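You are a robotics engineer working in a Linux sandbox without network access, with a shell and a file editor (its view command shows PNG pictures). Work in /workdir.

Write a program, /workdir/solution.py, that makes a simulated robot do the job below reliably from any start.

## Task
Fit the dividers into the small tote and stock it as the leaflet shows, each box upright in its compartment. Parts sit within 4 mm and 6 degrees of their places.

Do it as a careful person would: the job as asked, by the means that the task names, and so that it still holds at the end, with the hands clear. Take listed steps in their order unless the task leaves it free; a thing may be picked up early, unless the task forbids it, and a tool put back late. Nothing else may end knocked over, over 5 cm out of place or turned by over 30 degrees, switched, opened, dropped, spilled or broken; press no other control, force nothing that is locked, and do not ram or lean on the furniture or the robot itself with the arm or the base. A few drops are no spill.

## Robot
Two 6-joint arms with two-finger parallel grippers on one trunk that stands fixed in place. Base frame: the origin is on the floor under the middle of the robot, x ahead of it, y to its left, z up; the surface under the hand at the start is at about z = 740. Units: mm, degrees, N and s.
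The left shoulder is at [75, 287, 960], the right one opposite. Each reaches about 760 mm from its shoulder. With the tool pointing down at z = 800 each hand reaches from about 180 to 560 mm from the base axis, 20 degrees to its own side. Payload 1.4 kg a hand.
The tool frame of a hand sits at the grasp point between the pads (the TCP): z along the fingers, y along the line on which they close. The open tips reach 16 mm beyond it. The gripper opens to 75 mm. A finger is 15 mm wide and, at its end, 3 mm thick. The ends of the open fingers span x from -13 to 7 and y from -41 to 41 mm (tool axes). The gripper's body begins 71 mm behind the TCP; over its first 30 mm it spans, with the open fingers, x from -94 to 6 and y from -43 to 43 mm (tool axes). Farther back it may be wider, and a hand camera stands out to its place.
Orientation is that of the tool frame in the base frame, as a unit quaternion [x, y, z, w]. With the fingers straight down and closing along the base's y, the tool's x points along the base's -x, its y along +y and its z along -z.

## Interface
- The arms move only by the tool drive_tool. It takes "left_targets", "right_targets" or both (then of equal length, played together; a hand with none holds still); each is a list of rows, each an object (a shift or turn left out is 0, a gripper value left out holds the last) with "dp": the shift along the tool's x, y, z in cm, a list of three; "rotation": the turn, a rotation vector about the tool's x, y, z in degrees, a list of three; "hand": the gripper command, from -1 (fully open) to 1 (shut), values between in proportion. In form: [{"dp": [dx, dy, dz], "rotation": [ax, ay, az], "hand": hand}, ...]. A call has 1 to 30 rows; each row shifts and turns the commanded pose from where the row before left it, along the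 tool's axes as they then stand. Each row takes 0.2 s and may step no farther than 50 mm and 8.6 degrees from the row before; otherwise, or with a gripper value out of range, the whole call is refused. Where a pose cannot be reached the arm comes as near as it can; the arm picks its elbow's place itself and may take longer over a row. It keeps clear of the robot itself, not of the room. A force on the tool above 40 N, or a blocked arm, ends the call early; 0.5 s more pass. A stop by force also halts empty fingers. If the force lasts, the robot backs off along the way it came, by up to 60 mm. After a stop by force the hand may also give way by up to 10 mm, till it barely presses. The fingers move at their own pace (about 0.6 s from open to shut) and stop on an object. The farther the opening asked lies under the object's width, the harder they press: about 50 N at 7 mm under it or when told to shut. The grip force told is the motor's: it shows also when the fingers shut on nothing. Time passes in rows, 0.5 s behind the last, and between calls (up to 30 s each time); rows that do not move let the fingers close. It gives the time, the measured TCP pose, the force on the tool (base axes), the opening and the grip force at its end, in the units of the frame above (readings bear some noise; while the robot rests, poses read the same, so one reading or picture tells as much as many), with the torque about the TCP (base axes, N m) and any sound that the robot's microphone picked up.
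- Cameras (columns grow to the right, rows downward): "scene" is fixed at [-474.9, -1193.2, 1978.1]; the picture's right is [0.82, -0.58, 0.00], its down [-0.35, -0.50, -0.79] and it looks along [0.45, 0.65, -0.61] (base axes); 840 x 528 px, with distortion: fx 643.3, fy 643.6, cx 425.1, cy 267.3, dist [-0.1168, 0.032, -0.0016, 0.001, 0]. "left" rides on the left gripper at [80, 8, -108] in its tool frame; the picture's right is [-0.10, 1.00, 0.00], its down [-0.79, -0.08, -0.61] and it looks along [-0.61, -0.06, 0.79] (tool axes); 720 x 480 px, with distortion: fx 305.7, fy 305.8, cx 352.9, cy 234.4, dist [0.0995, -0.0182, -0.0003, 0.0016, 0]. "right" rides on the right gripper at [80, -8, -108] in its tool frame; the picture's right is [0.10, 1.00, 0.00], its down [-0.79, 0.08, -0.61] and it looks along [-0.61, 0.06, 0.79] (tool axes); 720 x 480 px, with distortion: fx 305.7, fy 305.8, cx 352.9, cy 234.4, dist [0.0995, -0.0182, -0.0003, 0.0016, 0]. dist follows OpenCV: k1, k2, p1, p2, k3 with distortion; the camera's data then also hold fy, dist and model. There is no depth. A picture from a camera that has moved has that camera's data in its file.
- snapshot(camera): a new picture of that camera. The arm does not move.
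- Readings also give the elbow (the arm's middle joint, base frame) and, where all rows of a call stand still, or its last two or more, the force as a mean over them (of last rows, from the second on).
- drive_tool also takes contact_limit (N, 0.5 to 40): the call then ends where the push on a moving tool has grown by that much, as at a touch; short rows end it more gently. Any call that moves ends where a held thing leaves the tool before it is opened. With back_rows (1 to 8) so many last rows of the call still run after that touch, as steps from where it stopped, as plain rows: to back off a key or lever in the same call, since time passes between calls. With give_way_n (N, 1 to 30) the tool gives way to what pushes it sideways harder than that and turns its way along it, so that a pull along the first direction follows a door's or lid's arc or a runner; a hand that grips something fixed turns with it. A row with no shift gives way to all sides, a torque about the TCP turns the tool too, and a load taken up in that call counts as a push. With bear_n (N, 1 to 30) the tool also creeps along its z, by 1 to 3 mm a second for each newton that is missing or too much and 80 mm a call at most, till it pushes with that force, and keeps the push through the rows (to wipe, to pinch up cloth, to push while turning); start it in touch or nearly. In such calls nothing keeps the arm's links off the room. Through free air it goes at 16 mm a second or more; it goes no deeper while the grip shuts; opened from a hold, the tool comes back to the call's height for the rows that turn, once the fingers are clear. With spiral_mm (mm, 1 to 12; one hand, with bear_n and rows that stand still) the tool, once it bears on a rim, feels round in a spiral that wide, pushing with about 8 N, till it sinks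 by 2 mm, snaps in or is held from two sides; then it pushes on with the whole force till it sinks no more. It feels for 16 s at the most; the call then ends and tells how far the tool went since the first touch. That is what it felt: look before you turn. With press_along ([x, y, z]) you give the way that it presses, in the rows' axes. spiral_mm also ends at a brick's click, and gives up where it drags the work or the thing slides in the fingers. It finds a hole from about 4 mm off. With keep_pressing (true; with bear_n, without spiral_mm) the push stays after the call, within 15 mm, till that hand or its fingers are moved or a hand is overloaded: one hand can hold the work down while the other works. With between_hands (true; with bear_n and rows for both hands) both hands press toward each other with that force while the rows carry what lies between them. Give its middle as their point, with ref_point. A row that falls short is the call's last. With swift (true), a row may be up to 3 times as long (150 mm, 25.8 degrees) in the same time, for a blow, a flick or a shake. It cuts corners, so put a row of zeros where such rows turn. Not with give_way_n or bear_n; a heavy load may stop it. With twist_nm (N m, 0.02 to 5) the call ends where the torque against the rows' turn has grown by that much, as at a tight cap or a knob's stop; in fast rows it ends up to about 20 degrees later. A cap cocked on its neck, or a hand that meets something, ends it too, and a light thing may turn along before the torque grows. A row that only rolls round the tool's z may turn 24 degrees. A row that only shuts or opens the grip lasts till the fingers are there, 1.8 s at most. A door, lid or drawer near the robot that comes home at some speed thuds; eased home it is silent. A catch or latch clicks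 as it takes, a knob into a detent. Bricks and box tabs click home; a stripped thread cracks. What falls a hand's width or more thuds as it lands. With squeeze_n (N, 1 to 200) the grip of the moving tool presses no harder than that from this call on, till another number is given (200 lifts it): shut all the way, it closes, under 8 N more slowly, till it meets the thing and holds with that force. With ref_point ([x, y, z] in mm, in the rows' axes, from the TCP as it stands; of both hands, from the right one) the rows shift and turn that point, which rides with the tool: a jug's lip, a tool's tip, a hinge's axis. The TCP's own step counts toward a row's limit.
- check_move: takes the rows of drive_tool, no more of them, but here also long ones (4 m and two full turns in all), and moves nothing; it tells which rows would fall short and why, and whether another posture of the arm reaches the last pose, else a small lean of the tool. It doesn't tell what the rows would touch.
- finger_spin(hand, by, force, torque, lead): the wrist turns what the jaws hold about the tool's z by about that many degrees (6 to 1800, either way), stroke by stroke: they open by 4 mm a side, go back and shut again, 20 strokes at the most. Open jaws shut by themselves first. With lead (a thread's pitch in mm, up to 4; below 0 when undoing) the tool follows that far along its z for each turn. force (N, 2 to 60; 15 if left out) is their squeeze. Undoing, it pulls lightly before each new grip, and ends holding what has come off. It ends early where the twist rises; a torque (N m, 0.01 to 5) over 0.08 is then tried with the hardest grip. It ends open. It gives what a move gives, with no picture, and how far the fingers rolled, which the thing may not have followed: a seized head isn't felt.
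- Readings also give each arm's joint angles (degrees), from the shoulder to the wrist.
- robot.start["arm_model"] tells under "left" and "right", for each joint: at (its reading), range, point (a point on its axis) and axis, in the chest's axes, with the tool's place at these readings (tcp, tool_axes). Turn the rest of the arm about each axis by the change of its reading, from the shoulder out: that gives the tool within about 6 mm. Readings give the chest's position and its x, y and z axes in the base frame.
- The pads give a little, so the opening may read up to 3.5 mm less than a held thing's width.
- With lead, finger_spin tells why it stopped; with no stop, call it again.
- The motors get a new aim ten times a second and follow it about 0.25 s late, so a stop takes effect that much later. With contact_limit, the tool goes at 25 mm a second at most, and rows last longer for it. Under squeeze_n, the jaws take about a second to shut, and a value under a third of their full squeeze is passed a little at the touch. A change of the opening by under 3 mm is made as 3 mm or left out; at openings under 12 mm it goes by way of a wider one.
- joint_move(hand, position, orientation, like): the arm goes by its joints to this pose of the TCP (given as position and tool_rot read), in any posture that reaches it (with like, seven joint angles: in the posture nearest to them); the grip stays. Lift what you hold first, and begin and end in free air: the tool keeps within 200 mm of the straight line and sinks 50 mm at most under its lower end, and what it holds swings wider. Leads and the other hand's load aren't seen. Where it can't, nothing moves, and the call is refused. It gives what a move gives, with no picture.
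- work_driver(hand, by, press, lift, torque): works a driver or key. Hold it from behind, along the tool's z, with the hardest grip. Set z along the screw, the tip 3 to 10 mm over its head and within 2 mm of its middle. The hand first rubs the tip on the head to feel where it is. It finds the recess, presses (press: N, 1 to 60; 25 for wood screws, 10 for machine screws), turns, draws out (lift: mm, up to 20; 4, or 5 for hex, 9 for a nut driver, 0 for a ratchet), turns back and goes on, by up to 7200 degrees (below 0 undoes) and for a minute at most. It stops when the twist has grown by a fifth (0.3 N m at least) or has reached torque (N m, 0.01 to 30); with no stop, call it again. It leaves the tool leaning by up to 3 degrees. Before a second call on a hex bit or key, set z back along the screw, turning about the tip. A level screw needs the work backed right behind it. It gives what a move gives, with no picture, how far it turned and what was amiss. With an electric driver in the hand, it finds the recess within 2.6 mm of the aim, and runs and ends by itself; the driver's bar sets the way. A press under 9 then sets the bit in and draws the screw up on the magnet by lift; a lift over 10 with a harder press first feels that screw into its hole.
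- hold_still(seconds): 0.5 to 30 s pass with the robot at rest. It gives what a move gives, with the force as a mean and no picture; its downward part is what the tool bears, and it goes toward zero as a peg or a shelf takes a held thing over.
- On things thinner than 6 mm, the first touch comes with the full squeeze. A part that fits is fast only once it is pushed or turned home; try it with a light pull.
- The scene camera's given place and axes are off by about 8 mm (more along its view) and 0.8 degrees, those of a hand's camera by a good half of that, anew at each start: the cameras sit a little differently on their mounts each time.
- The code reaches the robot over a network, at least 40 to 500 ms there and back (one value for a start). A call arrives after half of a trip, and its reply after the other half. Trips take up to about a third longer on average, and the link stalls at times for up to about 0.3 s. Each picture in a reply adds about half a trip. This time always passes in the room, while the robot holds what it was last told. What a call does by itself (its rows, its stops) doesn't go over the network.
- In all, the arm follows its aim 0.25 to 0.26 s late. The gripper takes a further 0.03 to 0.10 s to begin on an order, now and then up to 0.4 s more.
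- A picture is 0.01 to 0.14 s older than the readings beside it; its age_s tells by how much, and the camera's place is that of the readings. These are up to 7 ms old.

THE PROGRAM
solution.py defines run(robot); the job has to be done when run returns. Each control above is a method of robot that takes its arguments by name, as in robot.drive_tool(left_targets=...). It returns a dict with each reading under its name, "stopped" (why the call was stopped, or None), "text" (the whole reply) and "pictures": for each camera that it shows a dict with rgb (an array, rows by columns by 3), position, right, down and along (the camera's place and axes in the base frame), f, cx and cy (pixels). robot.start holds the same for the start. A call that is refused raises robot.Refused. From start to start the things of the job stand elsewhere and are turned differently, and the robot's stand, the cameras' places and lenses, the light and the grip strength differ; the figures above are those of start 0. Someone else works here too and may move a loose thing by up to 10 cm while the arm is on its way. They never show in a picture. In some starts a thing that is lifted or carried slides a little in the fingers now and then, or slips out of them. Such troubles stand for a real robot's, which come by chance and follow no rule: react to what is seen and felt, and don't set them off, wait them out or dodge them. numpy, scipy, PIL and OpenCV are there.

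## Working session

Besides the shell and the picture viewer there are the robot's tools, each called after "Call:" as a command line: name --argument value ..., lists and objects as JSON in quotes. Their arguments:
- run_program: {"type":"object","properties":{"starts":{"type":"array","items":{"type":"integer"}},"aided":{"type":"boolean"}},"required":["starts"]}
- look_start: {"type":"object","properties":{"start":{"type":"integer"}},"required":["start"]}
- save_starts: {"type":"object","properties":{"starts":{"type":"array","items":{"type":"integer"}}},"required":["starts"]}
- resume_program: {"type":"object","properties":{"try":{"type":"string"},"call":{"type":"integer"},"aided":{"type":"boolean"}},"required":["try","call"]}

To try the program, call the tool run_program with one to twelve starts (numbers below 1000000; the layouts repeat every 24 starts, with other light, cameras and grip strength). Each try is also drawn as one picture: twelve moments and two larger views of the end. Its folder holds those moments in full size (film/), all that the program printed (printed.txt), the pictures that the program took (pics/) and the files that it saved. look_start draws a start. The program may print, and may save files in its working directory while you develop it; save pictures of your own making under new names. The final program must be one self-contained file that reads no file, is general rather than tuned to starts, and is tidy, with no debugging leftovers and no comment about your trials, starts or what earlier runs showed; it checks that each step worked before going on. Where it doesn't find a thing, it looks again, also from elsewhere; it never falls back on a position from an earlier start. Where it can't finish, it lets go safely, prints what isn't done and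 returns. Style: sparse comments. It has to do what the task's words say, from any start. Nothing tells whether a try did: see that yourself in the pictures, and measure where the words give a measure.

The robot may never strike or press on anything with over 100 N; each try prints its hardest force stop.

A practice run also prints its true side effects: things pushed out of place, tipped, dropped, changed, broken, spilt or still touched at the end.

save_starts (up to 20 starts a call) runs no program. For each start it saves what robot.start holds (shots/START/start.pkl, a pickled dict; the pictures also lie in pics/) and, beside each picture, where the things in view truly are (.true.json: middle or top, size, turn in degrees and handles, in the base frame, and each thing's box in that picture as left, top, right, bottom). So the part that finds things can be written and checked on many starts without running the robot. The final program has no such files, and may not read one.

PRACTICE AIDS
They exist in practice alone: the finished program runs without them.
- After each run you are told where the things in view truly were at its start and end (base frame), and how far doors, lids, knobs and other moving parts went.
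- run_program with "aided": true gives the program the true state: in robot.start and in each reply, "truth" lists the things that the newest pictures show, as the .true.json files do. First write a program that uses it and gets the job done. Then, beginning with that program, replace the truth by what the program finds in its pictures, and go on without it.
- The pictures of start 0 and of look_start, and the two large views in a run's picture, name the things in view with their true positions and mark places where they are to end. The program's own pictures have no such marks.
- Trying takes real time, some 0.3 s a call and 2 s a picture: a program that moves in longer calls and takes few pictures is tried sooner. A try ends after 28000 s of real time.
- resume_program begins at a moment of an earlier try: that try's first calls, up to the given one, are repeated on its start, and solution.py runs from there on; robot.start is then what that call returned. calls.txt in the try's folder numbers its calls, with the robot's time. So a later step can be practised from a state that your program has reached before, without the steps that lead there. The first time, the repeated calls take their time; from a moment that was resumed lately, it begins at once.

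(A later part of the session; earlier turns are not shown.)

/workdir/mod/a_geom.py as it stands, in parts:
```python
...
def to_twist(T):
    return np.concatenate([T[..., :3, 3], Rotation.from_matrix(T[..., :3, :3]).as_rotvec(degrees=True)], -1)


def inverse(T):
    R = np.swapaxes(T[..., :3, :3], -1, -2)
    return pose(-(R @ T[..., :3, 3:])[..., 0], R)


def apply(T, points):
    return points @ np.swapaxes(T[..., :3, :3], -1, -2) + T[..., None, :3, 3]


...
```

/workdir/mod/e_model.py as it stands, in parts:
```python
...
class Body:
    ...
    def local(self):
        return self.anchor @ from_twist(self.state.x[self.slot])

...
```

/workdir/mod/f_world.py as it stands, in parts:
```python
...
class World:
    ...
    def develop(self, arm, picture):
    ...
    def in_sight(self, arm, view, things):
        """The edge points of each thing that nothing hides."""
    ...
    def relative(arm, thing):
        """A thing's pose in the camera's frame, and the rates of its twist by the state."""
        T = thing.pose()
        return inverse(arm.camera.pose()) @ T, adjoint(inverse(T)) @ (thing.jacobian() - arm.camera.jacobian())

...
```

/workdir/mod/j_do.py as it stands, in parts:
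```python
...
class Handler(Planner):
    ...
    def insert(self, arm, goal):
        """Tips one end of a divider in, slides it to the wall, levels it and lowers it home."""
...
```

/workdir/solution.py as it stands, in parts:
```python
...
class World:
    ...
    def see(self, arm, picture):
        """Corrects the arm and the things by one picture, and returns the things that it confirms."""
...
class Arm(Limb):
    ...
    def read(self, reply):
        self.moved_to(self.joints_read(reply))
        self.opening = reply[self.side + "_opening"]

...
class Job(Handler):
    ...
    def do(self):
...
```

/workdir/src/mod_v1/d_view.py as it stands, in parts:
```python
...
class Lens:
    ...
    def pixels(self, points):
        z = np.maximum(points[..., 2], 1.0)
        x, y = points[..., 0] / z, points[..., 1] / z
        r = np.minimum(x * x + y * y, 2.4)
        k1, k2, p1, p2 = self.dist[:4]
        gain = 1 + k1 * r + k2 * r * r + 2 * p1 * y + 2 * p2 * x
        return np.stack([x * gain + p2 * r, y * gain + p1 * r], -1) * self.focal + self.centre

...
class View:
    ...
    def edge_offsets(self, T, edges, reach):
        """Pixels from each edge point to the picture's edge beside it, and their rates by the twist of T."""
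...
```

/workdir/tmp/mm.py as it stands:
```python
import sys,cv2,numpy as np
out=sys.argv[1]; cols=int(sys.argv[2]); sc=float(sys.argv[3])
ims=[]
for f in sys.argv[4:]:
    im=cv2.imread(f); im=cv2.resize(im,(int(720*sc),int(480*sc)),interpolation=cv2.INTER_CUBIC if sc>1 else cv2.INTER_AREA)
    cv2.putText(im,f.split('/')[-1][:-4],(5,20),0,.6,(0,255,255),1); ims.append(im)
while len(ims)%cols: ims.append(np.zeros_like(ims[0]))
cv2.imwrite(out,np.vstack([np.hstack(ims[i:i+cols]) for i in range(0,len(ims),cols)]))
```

Call:
run_program --starts '[5,22,0]' --aided true

```text
start 5: the program ran to its end; ended at 599 s after 387 calls; force stops 0; side effects: st bulb0 is still touched; picture: runs/012_start5/film.png
truly, at the start (base frame, mm): small tote middle [455.0, 41.0, 775.0], turned 94.0 degrees; long divider middle [245.0, -16.0, 776.0], turned -80.0 degrees; long divider middle [288.0, -8.0, 776.0], turned -80.0 degrees; short divider middle [467.0, 337.0, 776.0], turned -68.0 degrees; short divider middle [507.0, 353.0, 776.0], turned -68.0 degrees; short divider middle [548.0, 370.0, 776.0], turned -68.0 degrees; candle bulb box middle [311.0, -328.0, 788.0], turned 28.0 degrees; candle bulb box middle [264.0, 224.0, 788.0], turned 147.0 degrees; gauze box middle [605.0, -380.0, 787.0], turned 44.0 degrees; loose tea box middle [244.0, -437.0, 786.0], turned 143.0 degrees; hand cream box middle [513.0, -208.0, 784.0], turned -117.0 degrees; ear plug box middle [426.0, -484.0, 783.0], turned 20.0 degrees; loose tea box middle [291.0, 365.0, 786.0], turned -119.0 degrees; hand cream box middle [419.0, -197.0, 784.0], turned 39.0 degrees; ear plug box middle [419.0, -336.0, 783.0], turned 94.0 degrees; small battery box middle [635.0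, -260.0, 782.0], turned -65.0 degrees
truly, at the end (base frame, mm): small tote middle [454.0, 41.0, 775.0], turned 94.0 degrees; long divider middle [422.0, 38.0, 774.0], turned -86.0 degrees; long divider middle [486.0, 43.0, 774.0], turned -86.0 degrees; short divider middle [454.0, 41.0, 774.0], turned 4.0 degrees; short divider middle [460.0, -33.0, 774.0], turned 5.0 degrees; short divider middle [448.0, 115.0, 774.0], turned 4.0 degrees; candle bulb box middle [528.0, 82.0, 837.0], turned 93.0 degrees; candle bulb box middle [264.0, 224.0, 788.0], turned 147.0 degrees; gauze box middle [605.0, -380.0, 787.0], turned 44.0 degrees; loose tea box middle [526.0, -65.0, 790.0], turned 95.0 degrees; hand cream box middle [513.0, -208.0, 784.0], turned -117.0 degrees; ear plug box middle [426.0, -484.0, 783.0], turned 20.0 degrees; loose tea box middle [291.0, 365.0, 786.0], turned -119.0 degrees; hand cream box middle [419.0, -197.0, 784.0], turned 39.0 degrees; ear plug box middle [419.0, -336.0, 783.0], turned 94.0 degrees; small battery box middle [635.0, -260.0, 782.0], turned -65.0 degrees
the blue box does not go down to its place
ishap: the blue box does not go down to its place

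During handling of the above exception, another exception occurred:

Traceback (most recent call last):
  File "solution.py", line 1696, in run
    _run(_Recorder(robot))
    ~~~~^^^^^^^^^^^^^^^^^^
  File "solution.py", line 1628, in run
    Job(robot).do()
    ~~~~~~~~~~~~~^^
  File "solution.py", line 1619, in do
    self.recover()
    ~~~~~~~~~~~~^^
  File "solution.py", line 1592, in recover
    raise RuntimeError("held")
RuntimeError: held

pictures 201 calls 387 sim 599.0 real 413

start 22: the program ran to its end; ended at 671 s after 403 calls; force stops 0; side effects: st gauze0 is still touched; picture: runs/012_start22/film.png
truly, at the start (base frame, mm): small tote middle [441.0, -12.0, 775.0], turned -90.0 degrees; long divider middle [218.0, -1.0, 776.0], turned -94.0 degrees; long divider middle [262.0, -4.0, 776.0], turned -94.0 degrees; short divider middle [461.0, 322.0, 776.0], turned -107.0 degrees; short divider middle [503.0, 309.0, 776.0], turned -107.0 degrees; short divider middle [545.0, 295.0, 776.0], turned -107.0 degrees; candle bulb box middle [467.0, -257.0, 788.0], turned -86.0 degrees; candle bulb box middle [304.0, 270.0, 788.0], turned -142.0 degrees; gauze box middle [519.0, -363.0, 787.0], turned 51.0 degrees; loose tea box middle [653.0, -444.0, 786.0], turned 20.0 degrees; hand cream box middle [631.0, -255.0, 784.0], turned -41.0 degrees; ear plug box middle [391.0, -400.0, 783.0], turned -154.0 degrees; loose tea box middle [335.0, 484.0, 786.0], turned 129.0 degrees; hand cream box middle [336.0, -239.0, 784.0], turned -166.0 degrees; ear plug box middle [269.0, -315.0, 783.0], turned 5.0 degrees; small battery box middle [263.0, -414.0, 782.0], turned -147.0 degrees
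truly, at the end (base frame, mm): small tote middle [440.0, -12.0, 775.0], turned -90.0 degrees; long divider middle [408.0, -13.0, 774.0], turned -90.0 degrees; long divider middle [473.0, -12.0, 774.0], turned -90.0 degrees; short divider middle [441.0, -87.0, 774.0], turned -179.0 degrees; short divider middle [440.0, 62.0, 774.0], turned -180.0 degrees; short divider middle [441.0, -12.0, 774.0], turned -179.0 degrees; candle bulb box middle [502.0, 25.0, 792.0], turned -89.0 degrees; candle bulb box middle [304.0, 270.0, 788.0], turned -142.0 degrees; gauze box middle [518.0, -47.0, 835.0], turned 91.0 degrees; loose tea box middle [506.0, -122.0, 790.0], turned 1.0 degrees; hand cream box middle [631.0, -255.0, 784.0], turned -41.0 degrees; ear plug box middle [391.0, -400.0, 783.0], turned -154.0 degrees; loose tea box middle [335.0, 484.0, 786.0], turned 129.0 degrees; hand cream box middle [336.0, -239.0, 784.0], turned -166.0 degrees; small battery box middle [263.0, -414.0, 782.0], turned -147.0 degrees; small battery box middle [253.0, -198.0, 782.0], turned 96.0 degrees
the pink box does not go down to its place
ishap: the pink box does not go down to its place

During handling of the above exception, another exception occurred:

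Traceback (most recent call last):
  File "solution.py", line 1696, in run
    _run(_Recorder(robot))
    ~~~~^^^^^^^^^^^^^^^^^^
  File "solution.py", line 1628, in run
    Job(robot).do()
    ~~~~~~~~~~~~~^^
  File "solution.py", line 1619, in do
    self.recover()
    ~~~~~~~~~~~~^^
  File "solution.py", line 1592, in recover
    raise RuntimeError("held")
RuntimeError: held

pictures 209 calls 403 sim 671.0 real 436

start 0: the program ran to its end; ended at 652 s after 315 calls; force stops 0; side effects: none; picture: runs/012_start0/film.png
truly, at the start (base frame, mm): small tote middle [454.0, -41.0, 775.0], turned 90.0 degrees; long divider middle [186.0, -32.0, 776.0], turned -91.0 degrees; long divider middle [230.0, -33.0, 776.0], turned -91.0 degrees; short divider middle [358.0, 251.0, 776.0], turned -82.0 degrees; short divider middle [401.0, 257.0, 776.0], turned -82.0 degrees; short divider middle [445.0, 263.0, 776.0], turned -82.0 degrees; candle bulb box middle [204.0, -234.0, 788.0], turned 155.0 degrees; candle bulb box middle [629.0, 240.0, 788.0], turned 171.0 degrees; gauze box middle [285.0, -278.0, 787.0], turned -3.0 degrees; loose tea box middle [294.0, -73.0, 786.0], turned -171.0 degrees; hand cream box middle [430.0, -327.0, 784.0], turned 92.0 degrees; ear plug box middle [549.0, -481.0, 783.0], turned 164.0 degrees; loose tea box middle [272.0, 449.0, 786.0], turned -160.0 degrees; hand cream box middle [389.0, -258.0, 784.0], turned -94.0 degrees; ear plug box middle [348.0, -418.0, 783.0], turned 125.0 degrees; small battery box middle [602.0, -359.0, 782.0], turned -41.0 degrees
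truly, at the end (base frame, mm): small tote middle [454.0, -41.0, 775.0], turned 90.0 degrees; long divider middle [486.0, -41.0, 774.0], turned 90.0 degrees; long divider middle [421.0, -41.0, 774.0], turned -90.0 degrees; short divider middle [454.0, -116.0, 774.0], turned 0.0 degrees; short divider middle [401.0, 257.0, 776.0], turned -82.0 degrees; short divider middle [454.0, -41.0, 774.0], turned 0.0 degrees; candle bulb box middle [204.0, -234.0, 788.0], turned 155.0 degrees; candle bulb box middle [629.0, 240.0, 788.0], turned 171.0 degrees; gauze box middle [285.0, -278.0, 787.0], turned -3.0 degrees; loose tea box middle [307.0, -30.0, 786.0], turned -172.0 degrees; hand cream box middle [430.0, -327.0, 784.0], turned 92.0 degrees; ear plug box middle [549.0, -481.0, 783.0], turned 164.0 degrees; loose tea box middle [272.0, 449.0, 786.0], turned -160.0 degrees; hand cream box middle [389.0, -258.0, 784.0], turned -94.0 degrees; ear plug box middle [348.0, -418.0, 783.0], turned 125.0 degrees; small battery box middle [602.0, -359.0, 782.0], turned -41.0 degrees
[np.int64(1), np.int64(1), 0, np.int64(1), 0, 0, 0, 0, 0, 0, 0, 0, 0, 0, 0, 0]
pictures 157 calls 315 sim 651.7 real 386
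```

```bash
cd /workdir; cat > tmp/lg.sh <<'E'
#!/bin/bash
# lg.sh run from to
awk -v a=${2:-0} -v b=${3:-9999} '{n=substr($0,2,3)+0; if(substr($0,1,1)!="[" || (n>=a&&n<=b)) print}' /workdir/runs/$1/log.txt | cut -c1-${W:-190}
E
chmod +x tmp/lg.sh; for r in 012_start5 012_start22 012_start0; do echo == $r; grep 'MOVE\|DRAG\|dragged\|SEATED\|SET\|MISHAP\|STOP\|SOUND\|forget\|no plan\|watch' runs/$r/log.txt | cut -c1-170; done
```

```text
== 012_start5
[ 12] MOVE long left 0.38 [-10.     0.    23.81   0.   170.     0.  ] [278.87  -1.45 776.01] [477.54  54.56 774.01]
[ 16] watch 0.49 [1 1 1 1 1 1 1 1 1 1]
[ 47] SEATED [-1.42 -0.97  0.25 -1.42 -1.15  0.2 ]
[ 47] MOVE long left 0.01 [ -3.   0.  23.   0. 180.   0.] [235.13 -10.38 776.06] [411.97  48.55 774.02]
[ 51] watch 0.42 [1 1 1 1 1 1 1 1 1 1]
[ 76] SEATED [-1.13 -0.    0.73 -1.13  0.44  0.34]
[ 76] MOVE short left 1.01 [ -2.     0.    24.15   0.   160.     0.  ] [491.77 364.49 775.94] [451.85 -22.49 774.01]
[ 80] watch 0.64 [1 1 1 1 1 1 1 1 1 1]
[103] SEATED [-0.7  -0.78  0.07 -0.7  -0.28  0.03]
[103] MOVE short left 0.26 [ -2.     0.    23.81   0.   170.     0.  ] [451.8  347.46 776.02] [445.46  51.02 774.02]
[107] watch 0.6 [1 1 1 1 1 1 1 1 1 1]
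[134] SEATED [-0.74 -0.4  -0.22 -0.74 -0.57 -0.31]
[134] MOVE short left 0.01 [ -2.   0.  23.   0. 180.   0.] [533.08 381.83 775.77] [438.51 125.05 774.03]
[138] watch 0.07 [1 1 1 1 0 0 1 1 1 0]
[163] SEATED [-0.21 -0.72  0.12 -0.21 -0.33 -0.38]
[163] MOVE blue right 6.3 [ -6.     0.    40.96   0.   136.     0.  ] [ 307.88 -322.12  787.98] [507.35  94.27 792.02]
[177] SET [-2.04  0.74 -0.52  0.02 -0.24 -0.35]
[177] MOVE red right 5.38 [  0.     0.    39.99   0.   150.     0.  ] [ 243.05 -432.84  786.04] [520.58 -53.82 790.  ]
[190] SET [-1.6  -0.34 -0.41 -0.09  0.06  0.9 ]
[190] MOVE blue left 1.0 [  0.     0.    42.15   0.   160.     0.  ] [503.25  94.86 791.6 ] [506.79  94.29 792.02]
[201] MISHAP the blue box does not go down to its place
== 012_start22
[  4]         forget blue [ 455. -247.  788.] 0.18 11 0.09
[ 10] MOVE long right 1.01 [ -3.     0.    24.15   0.   160.     0.  ] [254.25   0.07 776.  ] [465.83  -7.85 774.01]
[ 14] watch 0.35 [1 1 0 1 1 1 1 1 1 1]
[ 15]         forget blue [ 459. -253.  788.] 0.19 11 0.27
[ 41] SEATED [-0.25 -0.73 -3.03 -0.24 -0.64 -0.69]
[ 49] MOVE long right 0.01 [ -3.   0.  23.   0. 180.   0.] [210.37   2.5  776.09] [400.75  -8.37 774.01]
[ 53] watch 0.5 [1 1 1 1 1 1 1 1 1 1]
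[ 76] SEATED [ 0.45 -0.54  0.23  0.45 -0.74  0.27]
[ 76] MOVE short left 2.26 [ -2.     0.    23.99   0.   150.     0.  ] [451.66 327.31 776.  ] [434.82 -82.41 774.01]
[ 81] watch 0.34 [1 1 0 1 1 1 1 1 1 1]
[112] SEATED [-0.95  0.   -0.11 -0.95 -0.41 -0.16]
[112] MOVE short left 0.74 [ -9.     0.    23.81   0.   170.     0.  ] [536.22 302.11 775.99] [433.76  -8.06 774.01]
[116] watch 0.6 [1 1 1 1 1 1 1 1 1 1]
[145] SEATED [-0.55 -0.73  0.63 -0.55 -0.33  0.65]
[145] MOVE short left 0.01 [ -2.   0.  23.   0. 180.   0.] [493.54 314.28 776.  ] [432.7   66.41 774.01]
[152] watch 0.15 [1 1 1 1 0 0 1 1 1 1]
[177] SEATED [-1.37 -0.03  0.3  -1.37 -0.01  0.65]
[177] MOVE red right 8.31 [  0.     0.    38.96   0.   136.     0.  ] [ 650.99 -438.95  785.85] [ 502.04 -118.19  790.01]
[188] SET [ 0.66  0.94 -0.35 -0.03 -0.11  0.23]
[188] MOVE blue right 3.42 [  0.     0.    41.59   0.   143.     0.  ] [ 462.5  -253.41  788.14] [498.95  30.22 792.02]
[199] SET [-2.71  0.09 -0.57  0.02 -0.17  0.29]
[199] MOVE pink right 2.25 [  0.     0.    40.99   0.   150.     0.  ] [ 516.12 -358.97  786.99] [500.24 -43.97 791.01]
[209] MISHAP the pink box does not go down to its place
== 012_start0
[ 14] DRAG long right 4.73 [   3.   -0.   23. -180.    0.    0.] [242.61  -5.68 776.  ]
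[ 16] dragged [-16.92   5.05   0.    -0.    -0.   -12.11] [-25.14  12.92  -0.     0.    -0.   -13.89]
[ 17] MOVE long right 5.06 [  53.      0.     23.81   -0.   -170.     -0.  ] [193.45  -5.21 776.01] [487.6  -35.29 774.03]
[ 21] watch 0.06 [1 1 1 1 0 0 1 1 1 1]
[ 50] SEATED [ 1.44  1.15 -0.35  1.44  1.74 -2.19]
[ 50] MOVE long right 0.13 [  10.   -0.   23. -180.    0.    0.] [236.8  -14.88 776.  ] [422.24 -35.56 773.94]
[ 54] watch 0.51 [1 1 1 1 1 1 1 1 1 1]
[ 73] SEATED [-0.06 -0.39 -0.14 -0.06 -0.61  0.11]
[ 73] MOVE short left 3.91 [ -9.     0.    23.59   0.   143.     0.  ] [354.27 255.75 776.09] [ 455.68 -109.79  774.03]
[ 77] watch 0.34 [1 1 0 1 1 1 1 1 1 1]
[ 96] SEATED [ 0.59 -0.79 -0.29  0.59 -0.93 -0.21]
[ 96] MOVE short left 1.1 [ -9.     0.    24.15   0.   160.     0.  ] [442.4  267.78 776.01] [454.16 -35.94 773.8 ]
[100] watch 0.63 [1 1 1 1 1 1 1 1 1 1]
[121]         forget short [ 456. -111.  774.] 0.05 25 1.0
[127] SEATED [ 0.12 -0.42  0.19  0.12 -0.73 -0.37]
[157] no plan
```

```bash
cd /workdir && tmp/lg.sh 012_start5 178 | head -70
```

```text
[178]   see r 0.6 pur0.99 gre0.88 red1.00 gre0.72 ora0.89 lon0.94 pur0.97 blu0.81 pin0.75 sho0.96 sho0.96 sho0.87 lon0.98 ora0.93 tot0.93
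[179]   see r 0.5 pur0.91 gre0.80 red0.93 ora0.81 lon0.91 pur1.00 blu0.77 pin0.76 sho0.92 sho0.97 sho0.94 lon0.95 ora0.91 tot0.84
[179] steer 1.22 [ 0.58  2.2   1.21 -0.46 -0.14  0.16]
[180]   see r 0.6 pur0.90 gre0.86 red0.96 ora0.81 lon0.95 pur0.94 blu0.77 pin0.78 sho0.97 sho0.99 sho0.94 lon0.91 ora0.95 tot0.78
[180] steer 1.29 [ 0.52  2.32  0.72 -0.45 -0.19  0.13]
[181]   see r 0.5 pur0.98 gre0.89 red0.89 ora0.85 lon0.95 pur1.00 blu0.77 pin0.73 sho0.95 sho0.97 sho0.97 lon0.94 ora0.90 tot0.72
[181] steer 0.72 [ 0.41  1.3  -0.53 -0.06  0.01  0.  ]
[181] grip 50.8
[182]   see r 0.6 pur0.99 gre0.89 red*0.86 blu0.88 gre0.83 lon0.92 pur0.92 blu0.82 lea1.00 pin0.74 sho0.89 tot0.68
[182] hold 50.8 [ -2.13   0.13  40.32  -0.57 149.37   0.6 ]
[183]   see r 0.4 red*0.92 gre0.88 ora1.00 blu0.82 lea0.98 sho0.89 sho0.86 tot0.88
[183] hold 50.8 [ -1.89   0.13  44.22  -0.92 151.56   0.72]
[184]   see r 0.5 red*0.92 gre0.90 ora0.90 lon0.94 blu0.81 lea1.00 sho0.88 sho0.86 tot0.86
[184] steer 2.07 [ 6.25 -0.26  2.18  0.32  0.93 -0.01]
[185]   see r 0.6 red*0.92 gre0.89 ora1.00 lon0.93 blu0.81 lea1.00 sho0.81 sho0.88 tot0.86
[185] steer 1.08 [ 2.94  0.76  0.47  0.14  0.41 -0.05]
[186]   see r 0.6 red*0.90 gre0.90 ora0.97 lon0.93 blu0.74 lea1.00 sho0.88 sho0.83 tot0.89
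[186]         review blue 0.74 0.33 47 0.75 0.33 [ 0.9  0.8 -0.7 -0.  -0.2 -0.1] False
[186] steer 1.14 [ 2.88  0.91 -0.05 -0.09  0.37 -0.21]
[187]   see r 0.5 red*0.92 gre0.87 ora1.00 lon0.94 blu0.77 lea1.00 sho0.82 sho0.85 tot0.86
[187] steer 0.7 [ 1.12  0.84 -1.3  -0.01  0.17  0.02]
[188]   see r 0.6 red*0.97 gre0.91 ora0.73 lon0.94 blu0.87 lea1.00 sho0.97 sho0.91 tot0.77
[188] steer 1.28 [-0.36  0.61 -2.26 -0.15 -1.28 -0.1 ]
[189]   see r 0.4 red*0.97 gre0.93 ora0.68 lon0.93 blu0.93 lea1.00 sho1.00 sho0.91 tot0.76
[189] steer 0.44 [ 0.44 -0.42 -0.87 -0.   -0.15 -0.04]
[189] down [ 0.79 -0.86  0.85 -0.07 -0.24 -0.15]
[190]   see r 0.5 red1.00 gre0.88 ora0.92 lon0.91 blu0.78 lea1.00 sho1.00 sho0.74 tot0.80
[190]         review short 0.74 0.25 50 0.7 0.09 [ 0.6  1.  -0.2  1.5  0.2  0.2] False
[190] SET [-1.6  -0.34 -0.41 -0.09  0.06  0.9 ]
[190] MOVE blue left 1.0 [  0.     0.    42.15   0.   160.     0.  ] [503.25  94.86 791.6 ] [506.79  94.29 792.02]
[191]   see l 0.4 red0.85 gre0.96 lon0.97 blu0.98 lea1.00 sho0.85 sho0.98 sho0.87 tot0.89
[192]   see l 0.4 red0.80 lon0.96 blu0.98 lea0.98 sho0.87 sho0.97 sho1.00 tot0.93
[192] steer 0.55 [ 0.05  1.    0.89 -0.13  0.12 -0.14]
[192] grip 50.3
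[193]   see l 0.9 red0.85 gre0.90 lon0.92 blu*0.89 lea1.00 sho0.80 sho0.84 sho0.92 tot0.95
[193]         review red 0.58 0.31 66 0.85 0.63 [ 1.6 -1.3 -1.5 -0.1 -0.2 -0. ] True
[193]         review tote 0.65 0.55 100 0.95 0.85 [ 0.8 -0.   0.   0.   0.   0.1] True
[193] hold 50.3 [ -2.22   0.41  42.75  -0.13 161.41  -0.24]
[194]   see l 0.7 red0.87 gre0.93 ora0.87 lon0.97 blu*0.90 lea1.00 sho0.86 sho0.90 sho0.89 tot0.93
[194]         review tote 0.62 0.5 99 0.93 0.79 [ 0.7 -0.1  0.   0.   0.   0. ] True
[194] hold 50.3 [ -2.4    0.41  42.87  -0.21 161.36  -0.16]
[195]   see l 0.4 red0.86 gre0.82 lon0.99 blu*0.86 lea0.88 sho0.92 sho0.93 sho0.97 tot0.68
[195] steer 1.41 [ 2.53 -0.27  6.55 -0.58  0.7   0.22]
[196]   see l 0.4 red0.83 gre1.00 lon0.96 blu*0.88 lea0.98 sho0.88 sho0.89 sho0.90 tot0.66
[196] steer 0.71 [ 1.3  -0.88  3.29 -0.19  0.41  0.11]
[197]   see l 1.0 red0.82 lon0.77 blu*0.23 lea0.99 sho0.89 sho0.55 sho0.81 tot0.88
[197]         review blue 0.23 0.19 64 0.23 0.19 [ 0. -0. -0.  0. -0. -0.] False
[197]         review short 0.55 0.33 47 1.0 1.0 [-12.4  -4.7  -7.2  -4.7   6.   -1.8] False
[197]         review tote 0.63 0.52 95 0.88 0.67 [ 0.6 -0.6  0.   0.   0.   0.2] True
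[197] steer 19.13 [-33.45   0.55 -24.58   1.    -6.47  -0.58]
[198]   see l 0.8 red0.77 lon0.68 blu*0.73 lea0.99 sho0.94 sho0.86 sho0.84 tot0.79
[198]         review blue 0.11 0.04 64 0.73 0.6 [-9.1  2.7 -0.2  2.8 12.   1.1] True
[198]         review short 0.55 0.0 44 0.86 0.67 [-8.3 -6.3 -7.8 -7.4  3.7 -1.1] True
[198] steer 13.62 [-37.94  -0.83 -15.72  -2.38   5.42  -0.75]
[199]   see l 0.9 red0.96 lon0.71 blu*0.16 lea0.96 sho0.93 sho0.14 sho0.75 tot0.89
[199]         review blue 0.16 0.12 62 0.16 0.12 [-0.  0. -0.  0.  0.  0.] False
[199]         review short 0.75 0.33 36 0.72 0.25 [-0.  -1.4 -1.  -2.9  0.   0.1] False
[199] steer 22.95 [-38.76   0.78  -8.04  -0.24  -6.8   -1.02]
[200]   see l 0.8 red0.88 lon0.93 blu*0.15 lea0.98 sho0.98 sho0.17 sho0.89 tot0.90
[200]         review blue 0.15 0.12 62 0.15 0.12 [-0.  0. -0.  0.  0.  0.] False
[200] steer 23.41 [-38.82  -0.01  -7.29  -0.06  -7.16  -0.92]
[201]   see l 0.9 red0.92 lon0.93 blu*0.15 lea0.99 sho1.00 sho0.14 sho0.75 tot0.85
[201]         review blue 0.15 0.14 62 0.15 0.14 [-0.  0. -0.  0.  0.  0.] False
[201]         review short 0.75 0.33 36 0.64 0.08 [ 0.   0.2 -1.8 -0.3  0.6  0.2] False
[201] steer 23.41 [-38.7   -0.68  -7.41  -0.02  -7.38  -0.8 ]
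[201] MISHAP the blue box does not go down to its place
[201] Traceback (most recent call last):
  File "solution.py", line 1613, in do
    if not self.advance():
           ~~~~~~~~~~~~^^
```

```bash
cd /workdir && python tmp/mm.py tmp/a.png 2 1 runs/012_start5/v18{3,7,9}.jpg runs/012_start5/v190.jpg runs/012_start5/v19{6,7}.jpg; tmp/lg.sh 012_start22 189 | grep -v '  see' | head -40
```

```text
[190] steer 0.85 [ 2.55 -0.64  0.75 -0.01  0.06  0.06]
[190] grip 50.2
[191] hold 50.2 [ -4.95  -0.23  41.28  -0.13 140.52   0.07]
[192] hold 50.2 [ -3.94  -0.27  40.11  -0.14 142.53   0.04]
[193] steer 1.68 [ 3.06 -0.94 -0.99  0.16  1.67 -0.47]
[194] steer 1.47 [ 6.14 -1.47  4.42  0.49  0.84 -0.27]
[195] steer 0.83 [ 3.64 -1.76  2.09  0.4   0.34 -0.15]
[196] steer 1.82 [-1.56  1.08 -2.15 -0.09 -1.82  0.14]
[197] steer 1.78 [-1.57  1.98 -4.35 -0.11 -0.69  0.22]
[198]         review red 0.71 0.33 34 0.71 0.33 [-0. -0. -0. -0. -0.  0.] False
[198] steer 0.54 [-0.11 -0.21 -1.61 -0.04 -0.18  0.21]
[198] down [ 0.59  0.33  0.01  0.08 -0.08  0.04]
[199]         review short 0.75 0.17 44 0.74 0.17 [ 0.1  0.1 -0.2  0.2 -0.1  0. ] False
[199]         review red 0.74 0.33 38 0.74 0.33 [ 0.2 -0.2 -0.1 -0.  -0.   0. ] False
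[199] SET [-2.71  0.09 -0.57  0.02 -0.17  0.29]
[199] MOVE pink right 2.25 [  0.     0.    40.99   0.   150.     0.  ] [ 516.12 -358.97  786.99] [500.24 -43.97 791.01]
[201] steer 0.89 [2.68 0.51 0.98 0.08 0.27 0.2 ]
[201] grip 49.8
[202] hold 49.8 [ -4.97  -0.49  40.04   0.2  151.72   0.38]
[203] hold 49.8 [ -6.39  -0.52  40.17   0.25 150.71   0.47]
[204] steer 0.55 [ 1.38 -1.2   1.59  0.32  0.09  0.12]
[205]         review short 0.45 0.08 40 0.94 0.95 [-8.6  5.7 -4.8  6.7  4.5  1.9] True
[205]         review red 0.61 0.29 61 0.76 0.41 [ 1.  -0.6 -0.6  0.1 -0.1  0.2] False
[205]         review pink 0.02 0.0 58 0.02 0.0 [ 0.  0. -0. -0. -0.  0.] False
[205] steer 21.08 [-39.41  -0.92 -15.82  -0.21  -7.1    1.03]
[206]         review red 0.61 0.24 61 0.75 0.38 [ 0.9 -0.6 -0.5  0.1 -0.2  0.2] False
[206]         review pink 0.03 0.0 58 0.03 0.0 [ 0.  0. -0. -0. -0.  0.] False
[206]         review blue 0.71 0.35 66 0.76 0.46 [ 0.2  0.1 -0.1 -0.  -0.1 -0.3] False
[206] steer 21.92 [-39.67  -0.22 -14.36  -0.17  -7.57   1.  ]
[207]         review red 0.56 0.19 61 0.79 0.43 [ 0.7 -0.6 -0.4  0.1 -0.1  0. ] False
[207]         review pink 0.0 0.0 58 0.0 0.0 [ 0.  0. -0. -0. -0.  0.] False
[207] steer 23.09 [-40.12   0.54 -11.67  -0.1   -7.66   1.02]
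[208]         review red 0.56 0.29 61 0.79 0.48 [ 0.6 -0.6 -0.4  0.2 -0.1  0.1] False
[208]         review pink 0.0 0.0 58 0.0 0.0 [ 0.  0. -0. -0. -0.  0.] False
[208] steer 23.81 [-40.25   1.05 -10.24  -0.19  -8.05   1.06]
[209]         review red 0.56 0.24 61 0.79 0.43 [ 0.7 -0.7 -0.5  0.  -0.2  0.3] False
[209]         review pink 0.0 0.0 58 0.0 0.0 [ 0.  0. -0. -0. -0.  0.] False
[209] steer 24.05 [-40.25   1.57  -9.64  -0.24  -8.15   1.05]
[209] MISHAP the pink box does not go down to its place
[209] Traceback (most recent call last):
```

View /workdir/tmp/a.png

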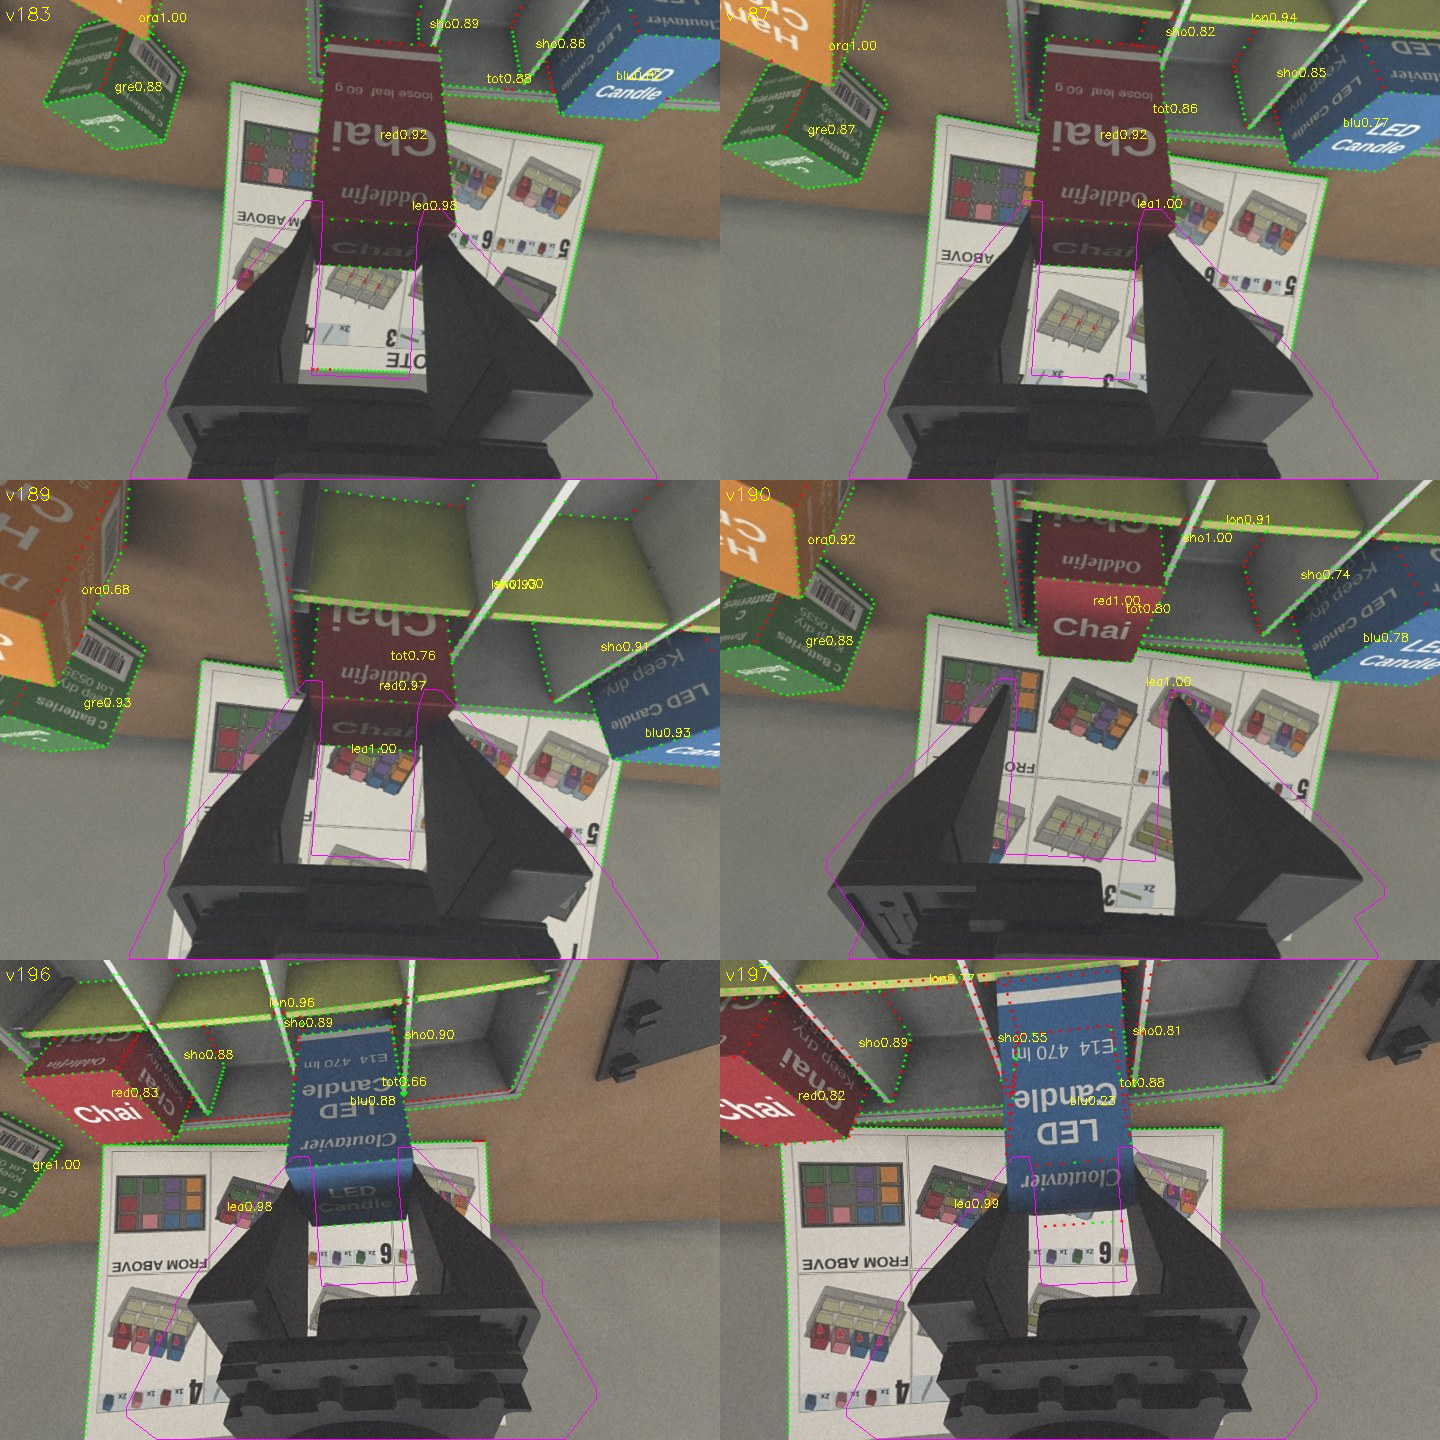

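```bash
cd /workdir && cat > tmp/replay.py <<'E'
"""replay.py run n1 n2 ... : replays a run with its own code, dumps the job before these pictures"""
import sys,os,pickle,types,glob
import numpy as np,cv2
def load(path=None):
    src=open(path).read() if path else ''.join(open(f).read() for f in sorted(glob.glob('/workdir/mod/[a-y]_*.py')))
    src=src.split('# ---------------------------------------------------------------- development only')[0]
    m=types.ModuleType('sol');sys.modules['sol']=m;m.note=lambda *a:None
    exec(compile(src,'sol','exec'),m.__dict__);return m
class Done(BaseException): pass
class Fake:
    class Refused(Exception): pass
    def __init__(s,d): s.start=d['start'];s.calls=d['calls'];s.k=0
    def __getstate__(s): return {}
    def __getattr__(s,name):
        if name.startswith('__'): raise AttributeError(name)
        def call(**k):
            if s.k>=len(s.calls): raise Done()
            n,kw,r=s.calls[s.k];s.k+=1
            if n!=name or (n=='snapshot' and kw!=k): print('diverged at call',s.k,n,name);raise Done()
            return r
        return call
if __name__=='__main__':
    run=sys.argv[1];want=set(map(int,sys.argv[2:]))
    m=load(f'/workdir/runs/{run}/solution.py');d=pickle.load(open(f'/workdir/runs/{run}/log.pkl','rb'))
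    cv2.setNumThreads(1)
    job=m.Job(Fake(d));see=m.World.see;n=[0]
    def hooked(self,arm,picture):
        n[0]+=1
        if n[0] in want:
            self.view=None;pickle.dump((job,arm,picture),open(f'/workdir/tmp/st_{run}_{n[0]}.pkl','wb'))
            if n[0]==max(want): raise Done()
        return see(self,arm,picture)
    m.World.see=hooked
    try: job.do()
    except Done: print('done at',n[0])
E
export OMP_NUM_THREADS=1; (python tmp/replay.py 012_start22 179 180 181 182 190 191 192 201 202 203 204 205 &); time python tmp/replay.py 012_start5 166 167 168 169 181 182 183 187 192 193 194 196 197; sleep 20
```

```text
done at 197
done at 205
real	1m33.252s
user	1m32.182s
sys	0m0.330s
```

```bash
cd /workdir && cat > tmp/h1.py <<'E'
import sys;sys.path.insert(0,'/workdir/tmp')
import replay,pickle
m=replay.load();globals().update({k:v for k,v in m.__dict__.items() if not k.startswith('__')})
np.set_printoptions(precision=2,suppress=True,linewidth=220)
ims=[]
for f in ['012_start5_182','012_start5_193','012_start22_191','012_start22_202']:
    job,arm,pic=pickle.load(open(f'tmp/st_{f}.pkl','rb'));w=job.world
    view=w.develop(arm,pic);t=arm.held
    T=w.relative(arm,t)[0];e=w.in_sight(arm,view,[t])[t]
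    print(f,to_twist(inverse(t.local())),to_twist(arm.fingers.local()))
    o=view.edge_offsets(T,e,4)[0]
    keys=[tuple((np.sign(p[0].round(1))*(abs(p[1])<.5)).astype(int)) for p in e]
    for k in sorted(set(keys)): print('  ',k,np.array([a for a,b in zip(o,keys) if b==k]).round(1))
    sc=4;im=cv2.resize(np.clip(view.rgb*1.5,0,255).astype(np.uint8),None,fx=sc,fy=sc,interpolation=cv2.INTER_CUBIC)
    uv=view.lens.pixels(apply(T,e[:,0]))
    for p in uv: cv2.circle(im,tuple((((p+.5)*sc-.5)*16).round().astype(int)),24,(0,255,0),-1,cv2.LINE_AA,4)
    c=uv.mean(0).astype(int)*sc;ims.append(im[:1200,c[0]-380:c[0]+380])
cv2.imwrite('tmp/a.png',cv2.resize(np.hstack(ims),None,fx=.6,fy=.6,interpolation=cv2.INTER_AREA)[...,::-1])
E
python tmp/h1.py
```

```text
Traceback (most recent call last):
  File "/workdir/tmp/h1.py", line 7, in <module>
    job,arm,pic=pickle.load(open(f'tmp/st_{f}.pkl','rb'));w=job.world
                ~~~~~~~~~~~^^^^^^^^^^^^^^^^^^^^^^^^^^^^^^
AttributeError: Can't get attribute 'Fake' on <module '__main__' from '/workdir/tmp/h1.py'>
```

View /workdir/tmp/a.png

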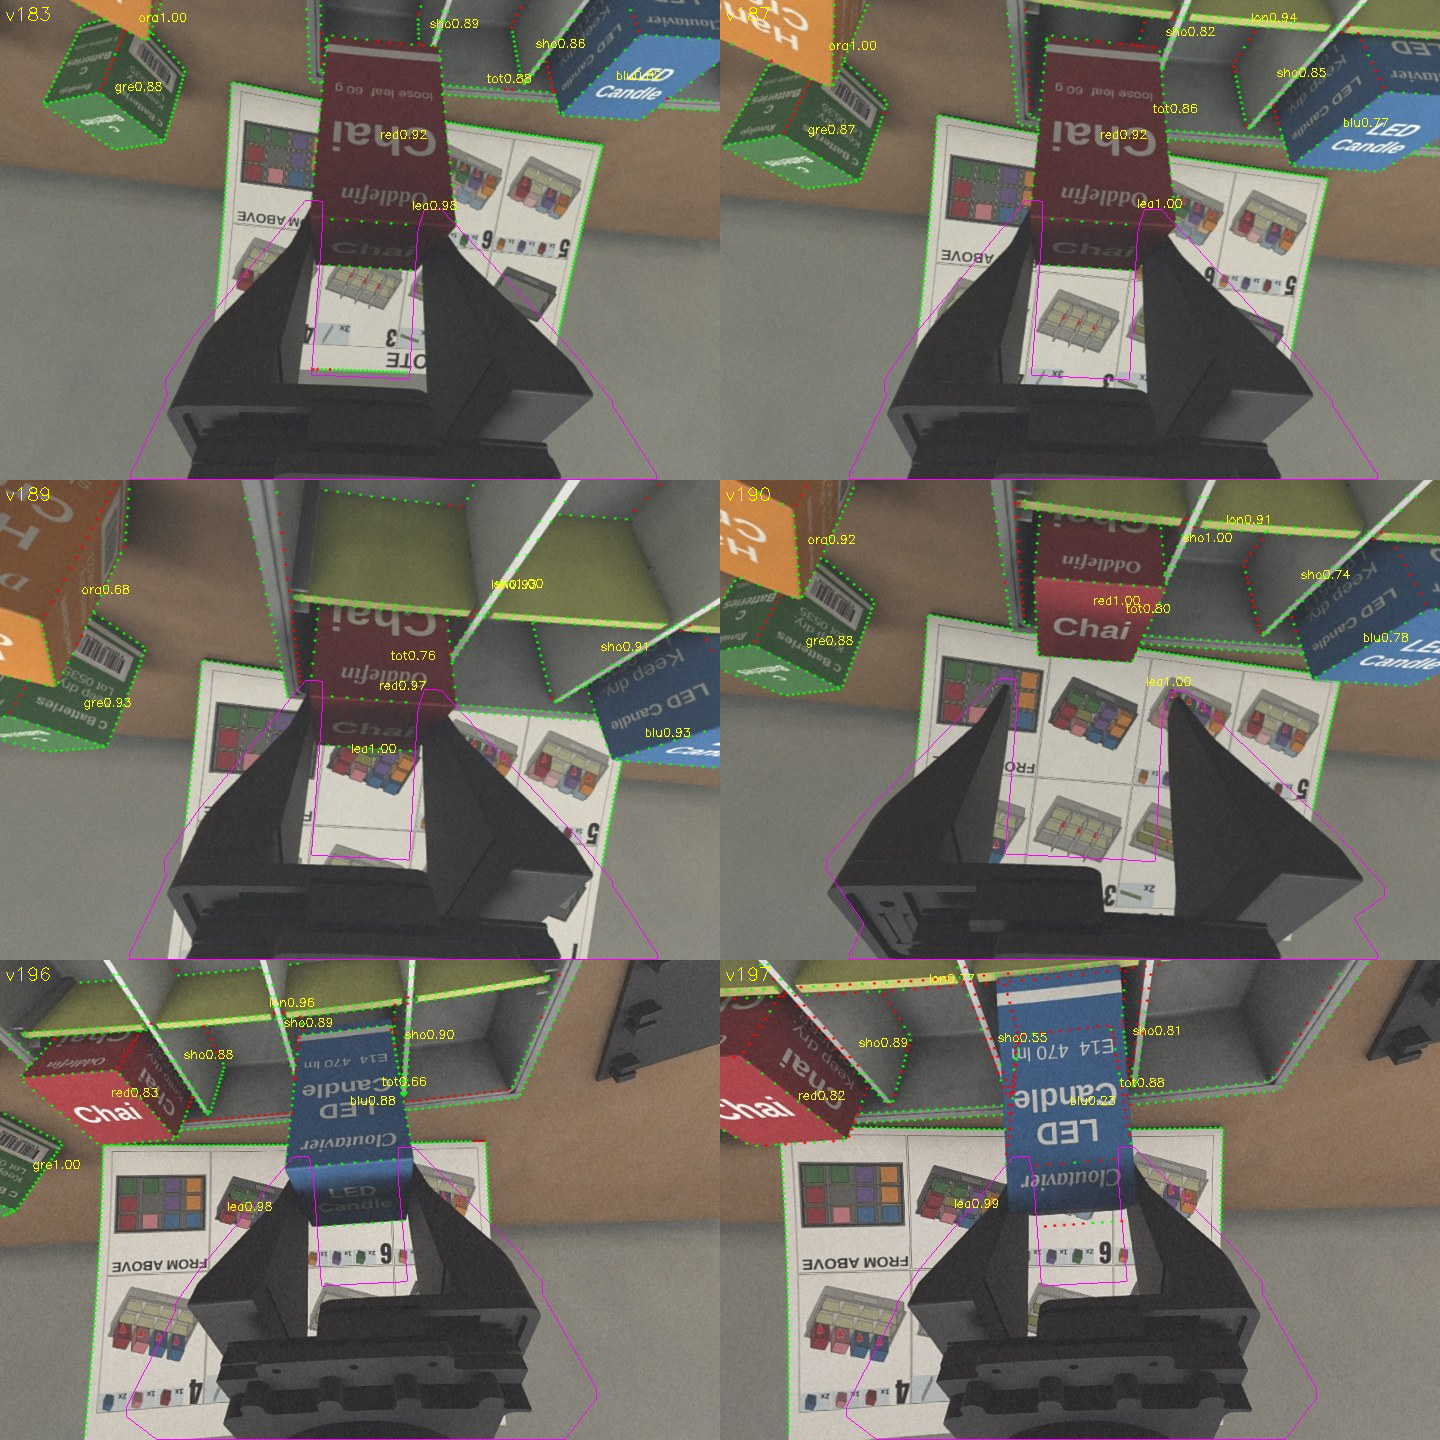

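```bash
cd /workdir && cat > tmp/hd.py <<'E'
import sys,time,glob;sys.path.insert(0,'/workdir/tmp')
import replay,pickle
from replay import Fake
m=replay.load();globals().update({k:v for k,v in m.__dict__.items() if not k.startswith('__')})
np.set_printoptions(precision=2,suppress=True,linewidth=220)
def st(f): return pickle.load(open(f'/workdir/tmp/st_{f}.pkl','rb'))
E
sed -i '1,4d' tmp/h1.py; sed -i '1i exec(open("/workdir/tmp/hd.py").read())' tmp/h1.py; rm tmp/a.png; python tmp/h1.py
```

```text
012_start5_182 [  0.15  -0.    40.72   0.   149.91   0.  ] [ 1.04 -0.36  0.9  -0.17  0.01  0.1 ]
   (np.int64(-1), np.int64(-1), np.int64(0)) [-0.1 -0.7 -0.9 -0.6 -0.3 -0.  -0.2  0.1  0.1  0.   0.5  0.4  0.2  0.7  0.8 -0.1]
   (np.int64(-1), np.int64(0), np.int64(-1)) [-3.7 -3.5 -3.6 -3.2 -3.4 -3.3 -3.2 -3.2 -3.  -3.2]
   (np.int64(-1), np.int64(0), np.int64(1)) [-2.2 -2.3 -2.8 -2.1 -2.  -1.7]
   (np.int64(-1), np.int64(1), np.int64(0)) [-3.5 -2.5 -3.3 -3.3 -3.5 -3.2 -3.4 -3.2 -3.3 -3.1 -3.2 -3.1 -3.  -3.  -2.9  2.4 -0.3]
   (np.int64(0), np.int64(-1), np.int64(-1)) [-0.9]
   (np.int64(1), np.int64(0), np.int64(1)) [-1.9 -2.  -2.5 -1.8 -2.  -1.6 -1.7 -1.9 -0.1]
012_start5_193 [  0.29  -0.    41.15   0.   160.1    0.  ] [ 0.79 -0.19 -0.14  0.06  0.04  0.07]
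   (np.int64(-1), np.int64(-1), np.int64(0)) [ 1.1 -1.3 -0.1  1.4  1.9  1.4  1.4  1.2  1.4  1.4  1.2  1.5  1.6  1.5  1.4  1.4  1.5 -0.5  1.2]
   (np.int64(-1), np.int64(0), np.int64(-1)) [-0.1 -0.2 -0.2  0.3 -0.5  0.2 -0.3 -0.4 -0.6 -0.2]
   (np.int64(-1), np.int64(0), np.int64(1)) [ 0.4  0.5  0.5  0.3  0.7  0.4 -0.3]
   (np.int64(-1), np.int64(1), np.int64(0)) [ 0.   0.7 -0.3 -1.4 -1.4  0.6 -1.5 -1.7 -1.9 -1.7  0.  -1.9 -1.9 -0.5 -0.2 -2.2 -0.5 -2.4]
   (np.int64(1), np.int64(0), np.int64(1)) [ 0.3 -0.1  0.6  0.2  0.4  0.1 -0.   0.3]
012_start22_191 [  0.29  -0.    40.26   0.   142.87   0.  ] [ 0.42 -0.08  1.21 -0.16  0.12  0.03]
   (np.int64(-1), np.int64(-1), np.int64(0)) [2.3 1.9 1.7 2.1 2.1 2.2 2.1 2.2 2.1 2.1 2.3 2.2 2.4 2.  2.3 2.3]
   (np.int64(-1), np.int64(0), np.int64(-1)) [-3.7 -3.9 -3.7 -3.7 -3.7 -3.8 -3.6 -3.7 -3.7]
   (np.int64(-1), np.int64(0), np.int64(1)) [-3.9 -1.7 -1.6 -1.8 -1.4 -1.6]
   (np.int64(-1), np.int64(1), np.int64(0)) [-2.5 -2.3 -1.9 -2.2 -2.2 -2.5 -2.5 -2.4 -2.6 -2.7 -0.1 -0.6 -0.4  0.8 -0.9 -0.3 -1. ]
   (np.int64(0), np.int64(-1), np.int64(-1)) [1.4]
   (np.int64(1), np.int64(0), np.int64(1)) [-1.4 -1.5 -1.7 -1.7 -1.5 -1.5 -1.7 -1.8 -1.6]
012_start22_202 [ -0.67  -0.    39.15   0.   150.24   0.  ] [ 0.34  0.02  1.22 -0.12  0.14 -0.02]
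   (np.int64(-1), np.int64(-1), np.int64(0)) [99.   1.5  1.7  2.   1.9 99.   2.2  2.   2.1 99.   2.5  2.7  2.3  2.6  2.5  2.6  2.9]
   (np.int64(-1), np.int64(0), np.int64(-1)) [99.  -2.4 -3.9 -2.5 -3.4 99.  -2.4 -3.4 -2.1 -3.3]
   (np.int64(-1), np.int64(0), np.int64(1)) [-1.8 -1.7 -1.5 -1.5 -1.5 -1.5]
   (np.int64(-1), np.int64(1), np.int64(0)) [99.  -3.  -2.8 99.  99.  99.  99.  99.  -3.  -3.  -3.  -3.  -3.1 99.  -2.7 -3.1 99.  -3. ]
   (np.int64(0), np.int64(-1), np.int64(-1)) [1.6]
   (np.int64(1), np.int64(0), np.int64(1)) [-1.8 -1.6 -1.5 -1.7 -1.8 -1.5 -1.4 -1.5]
```

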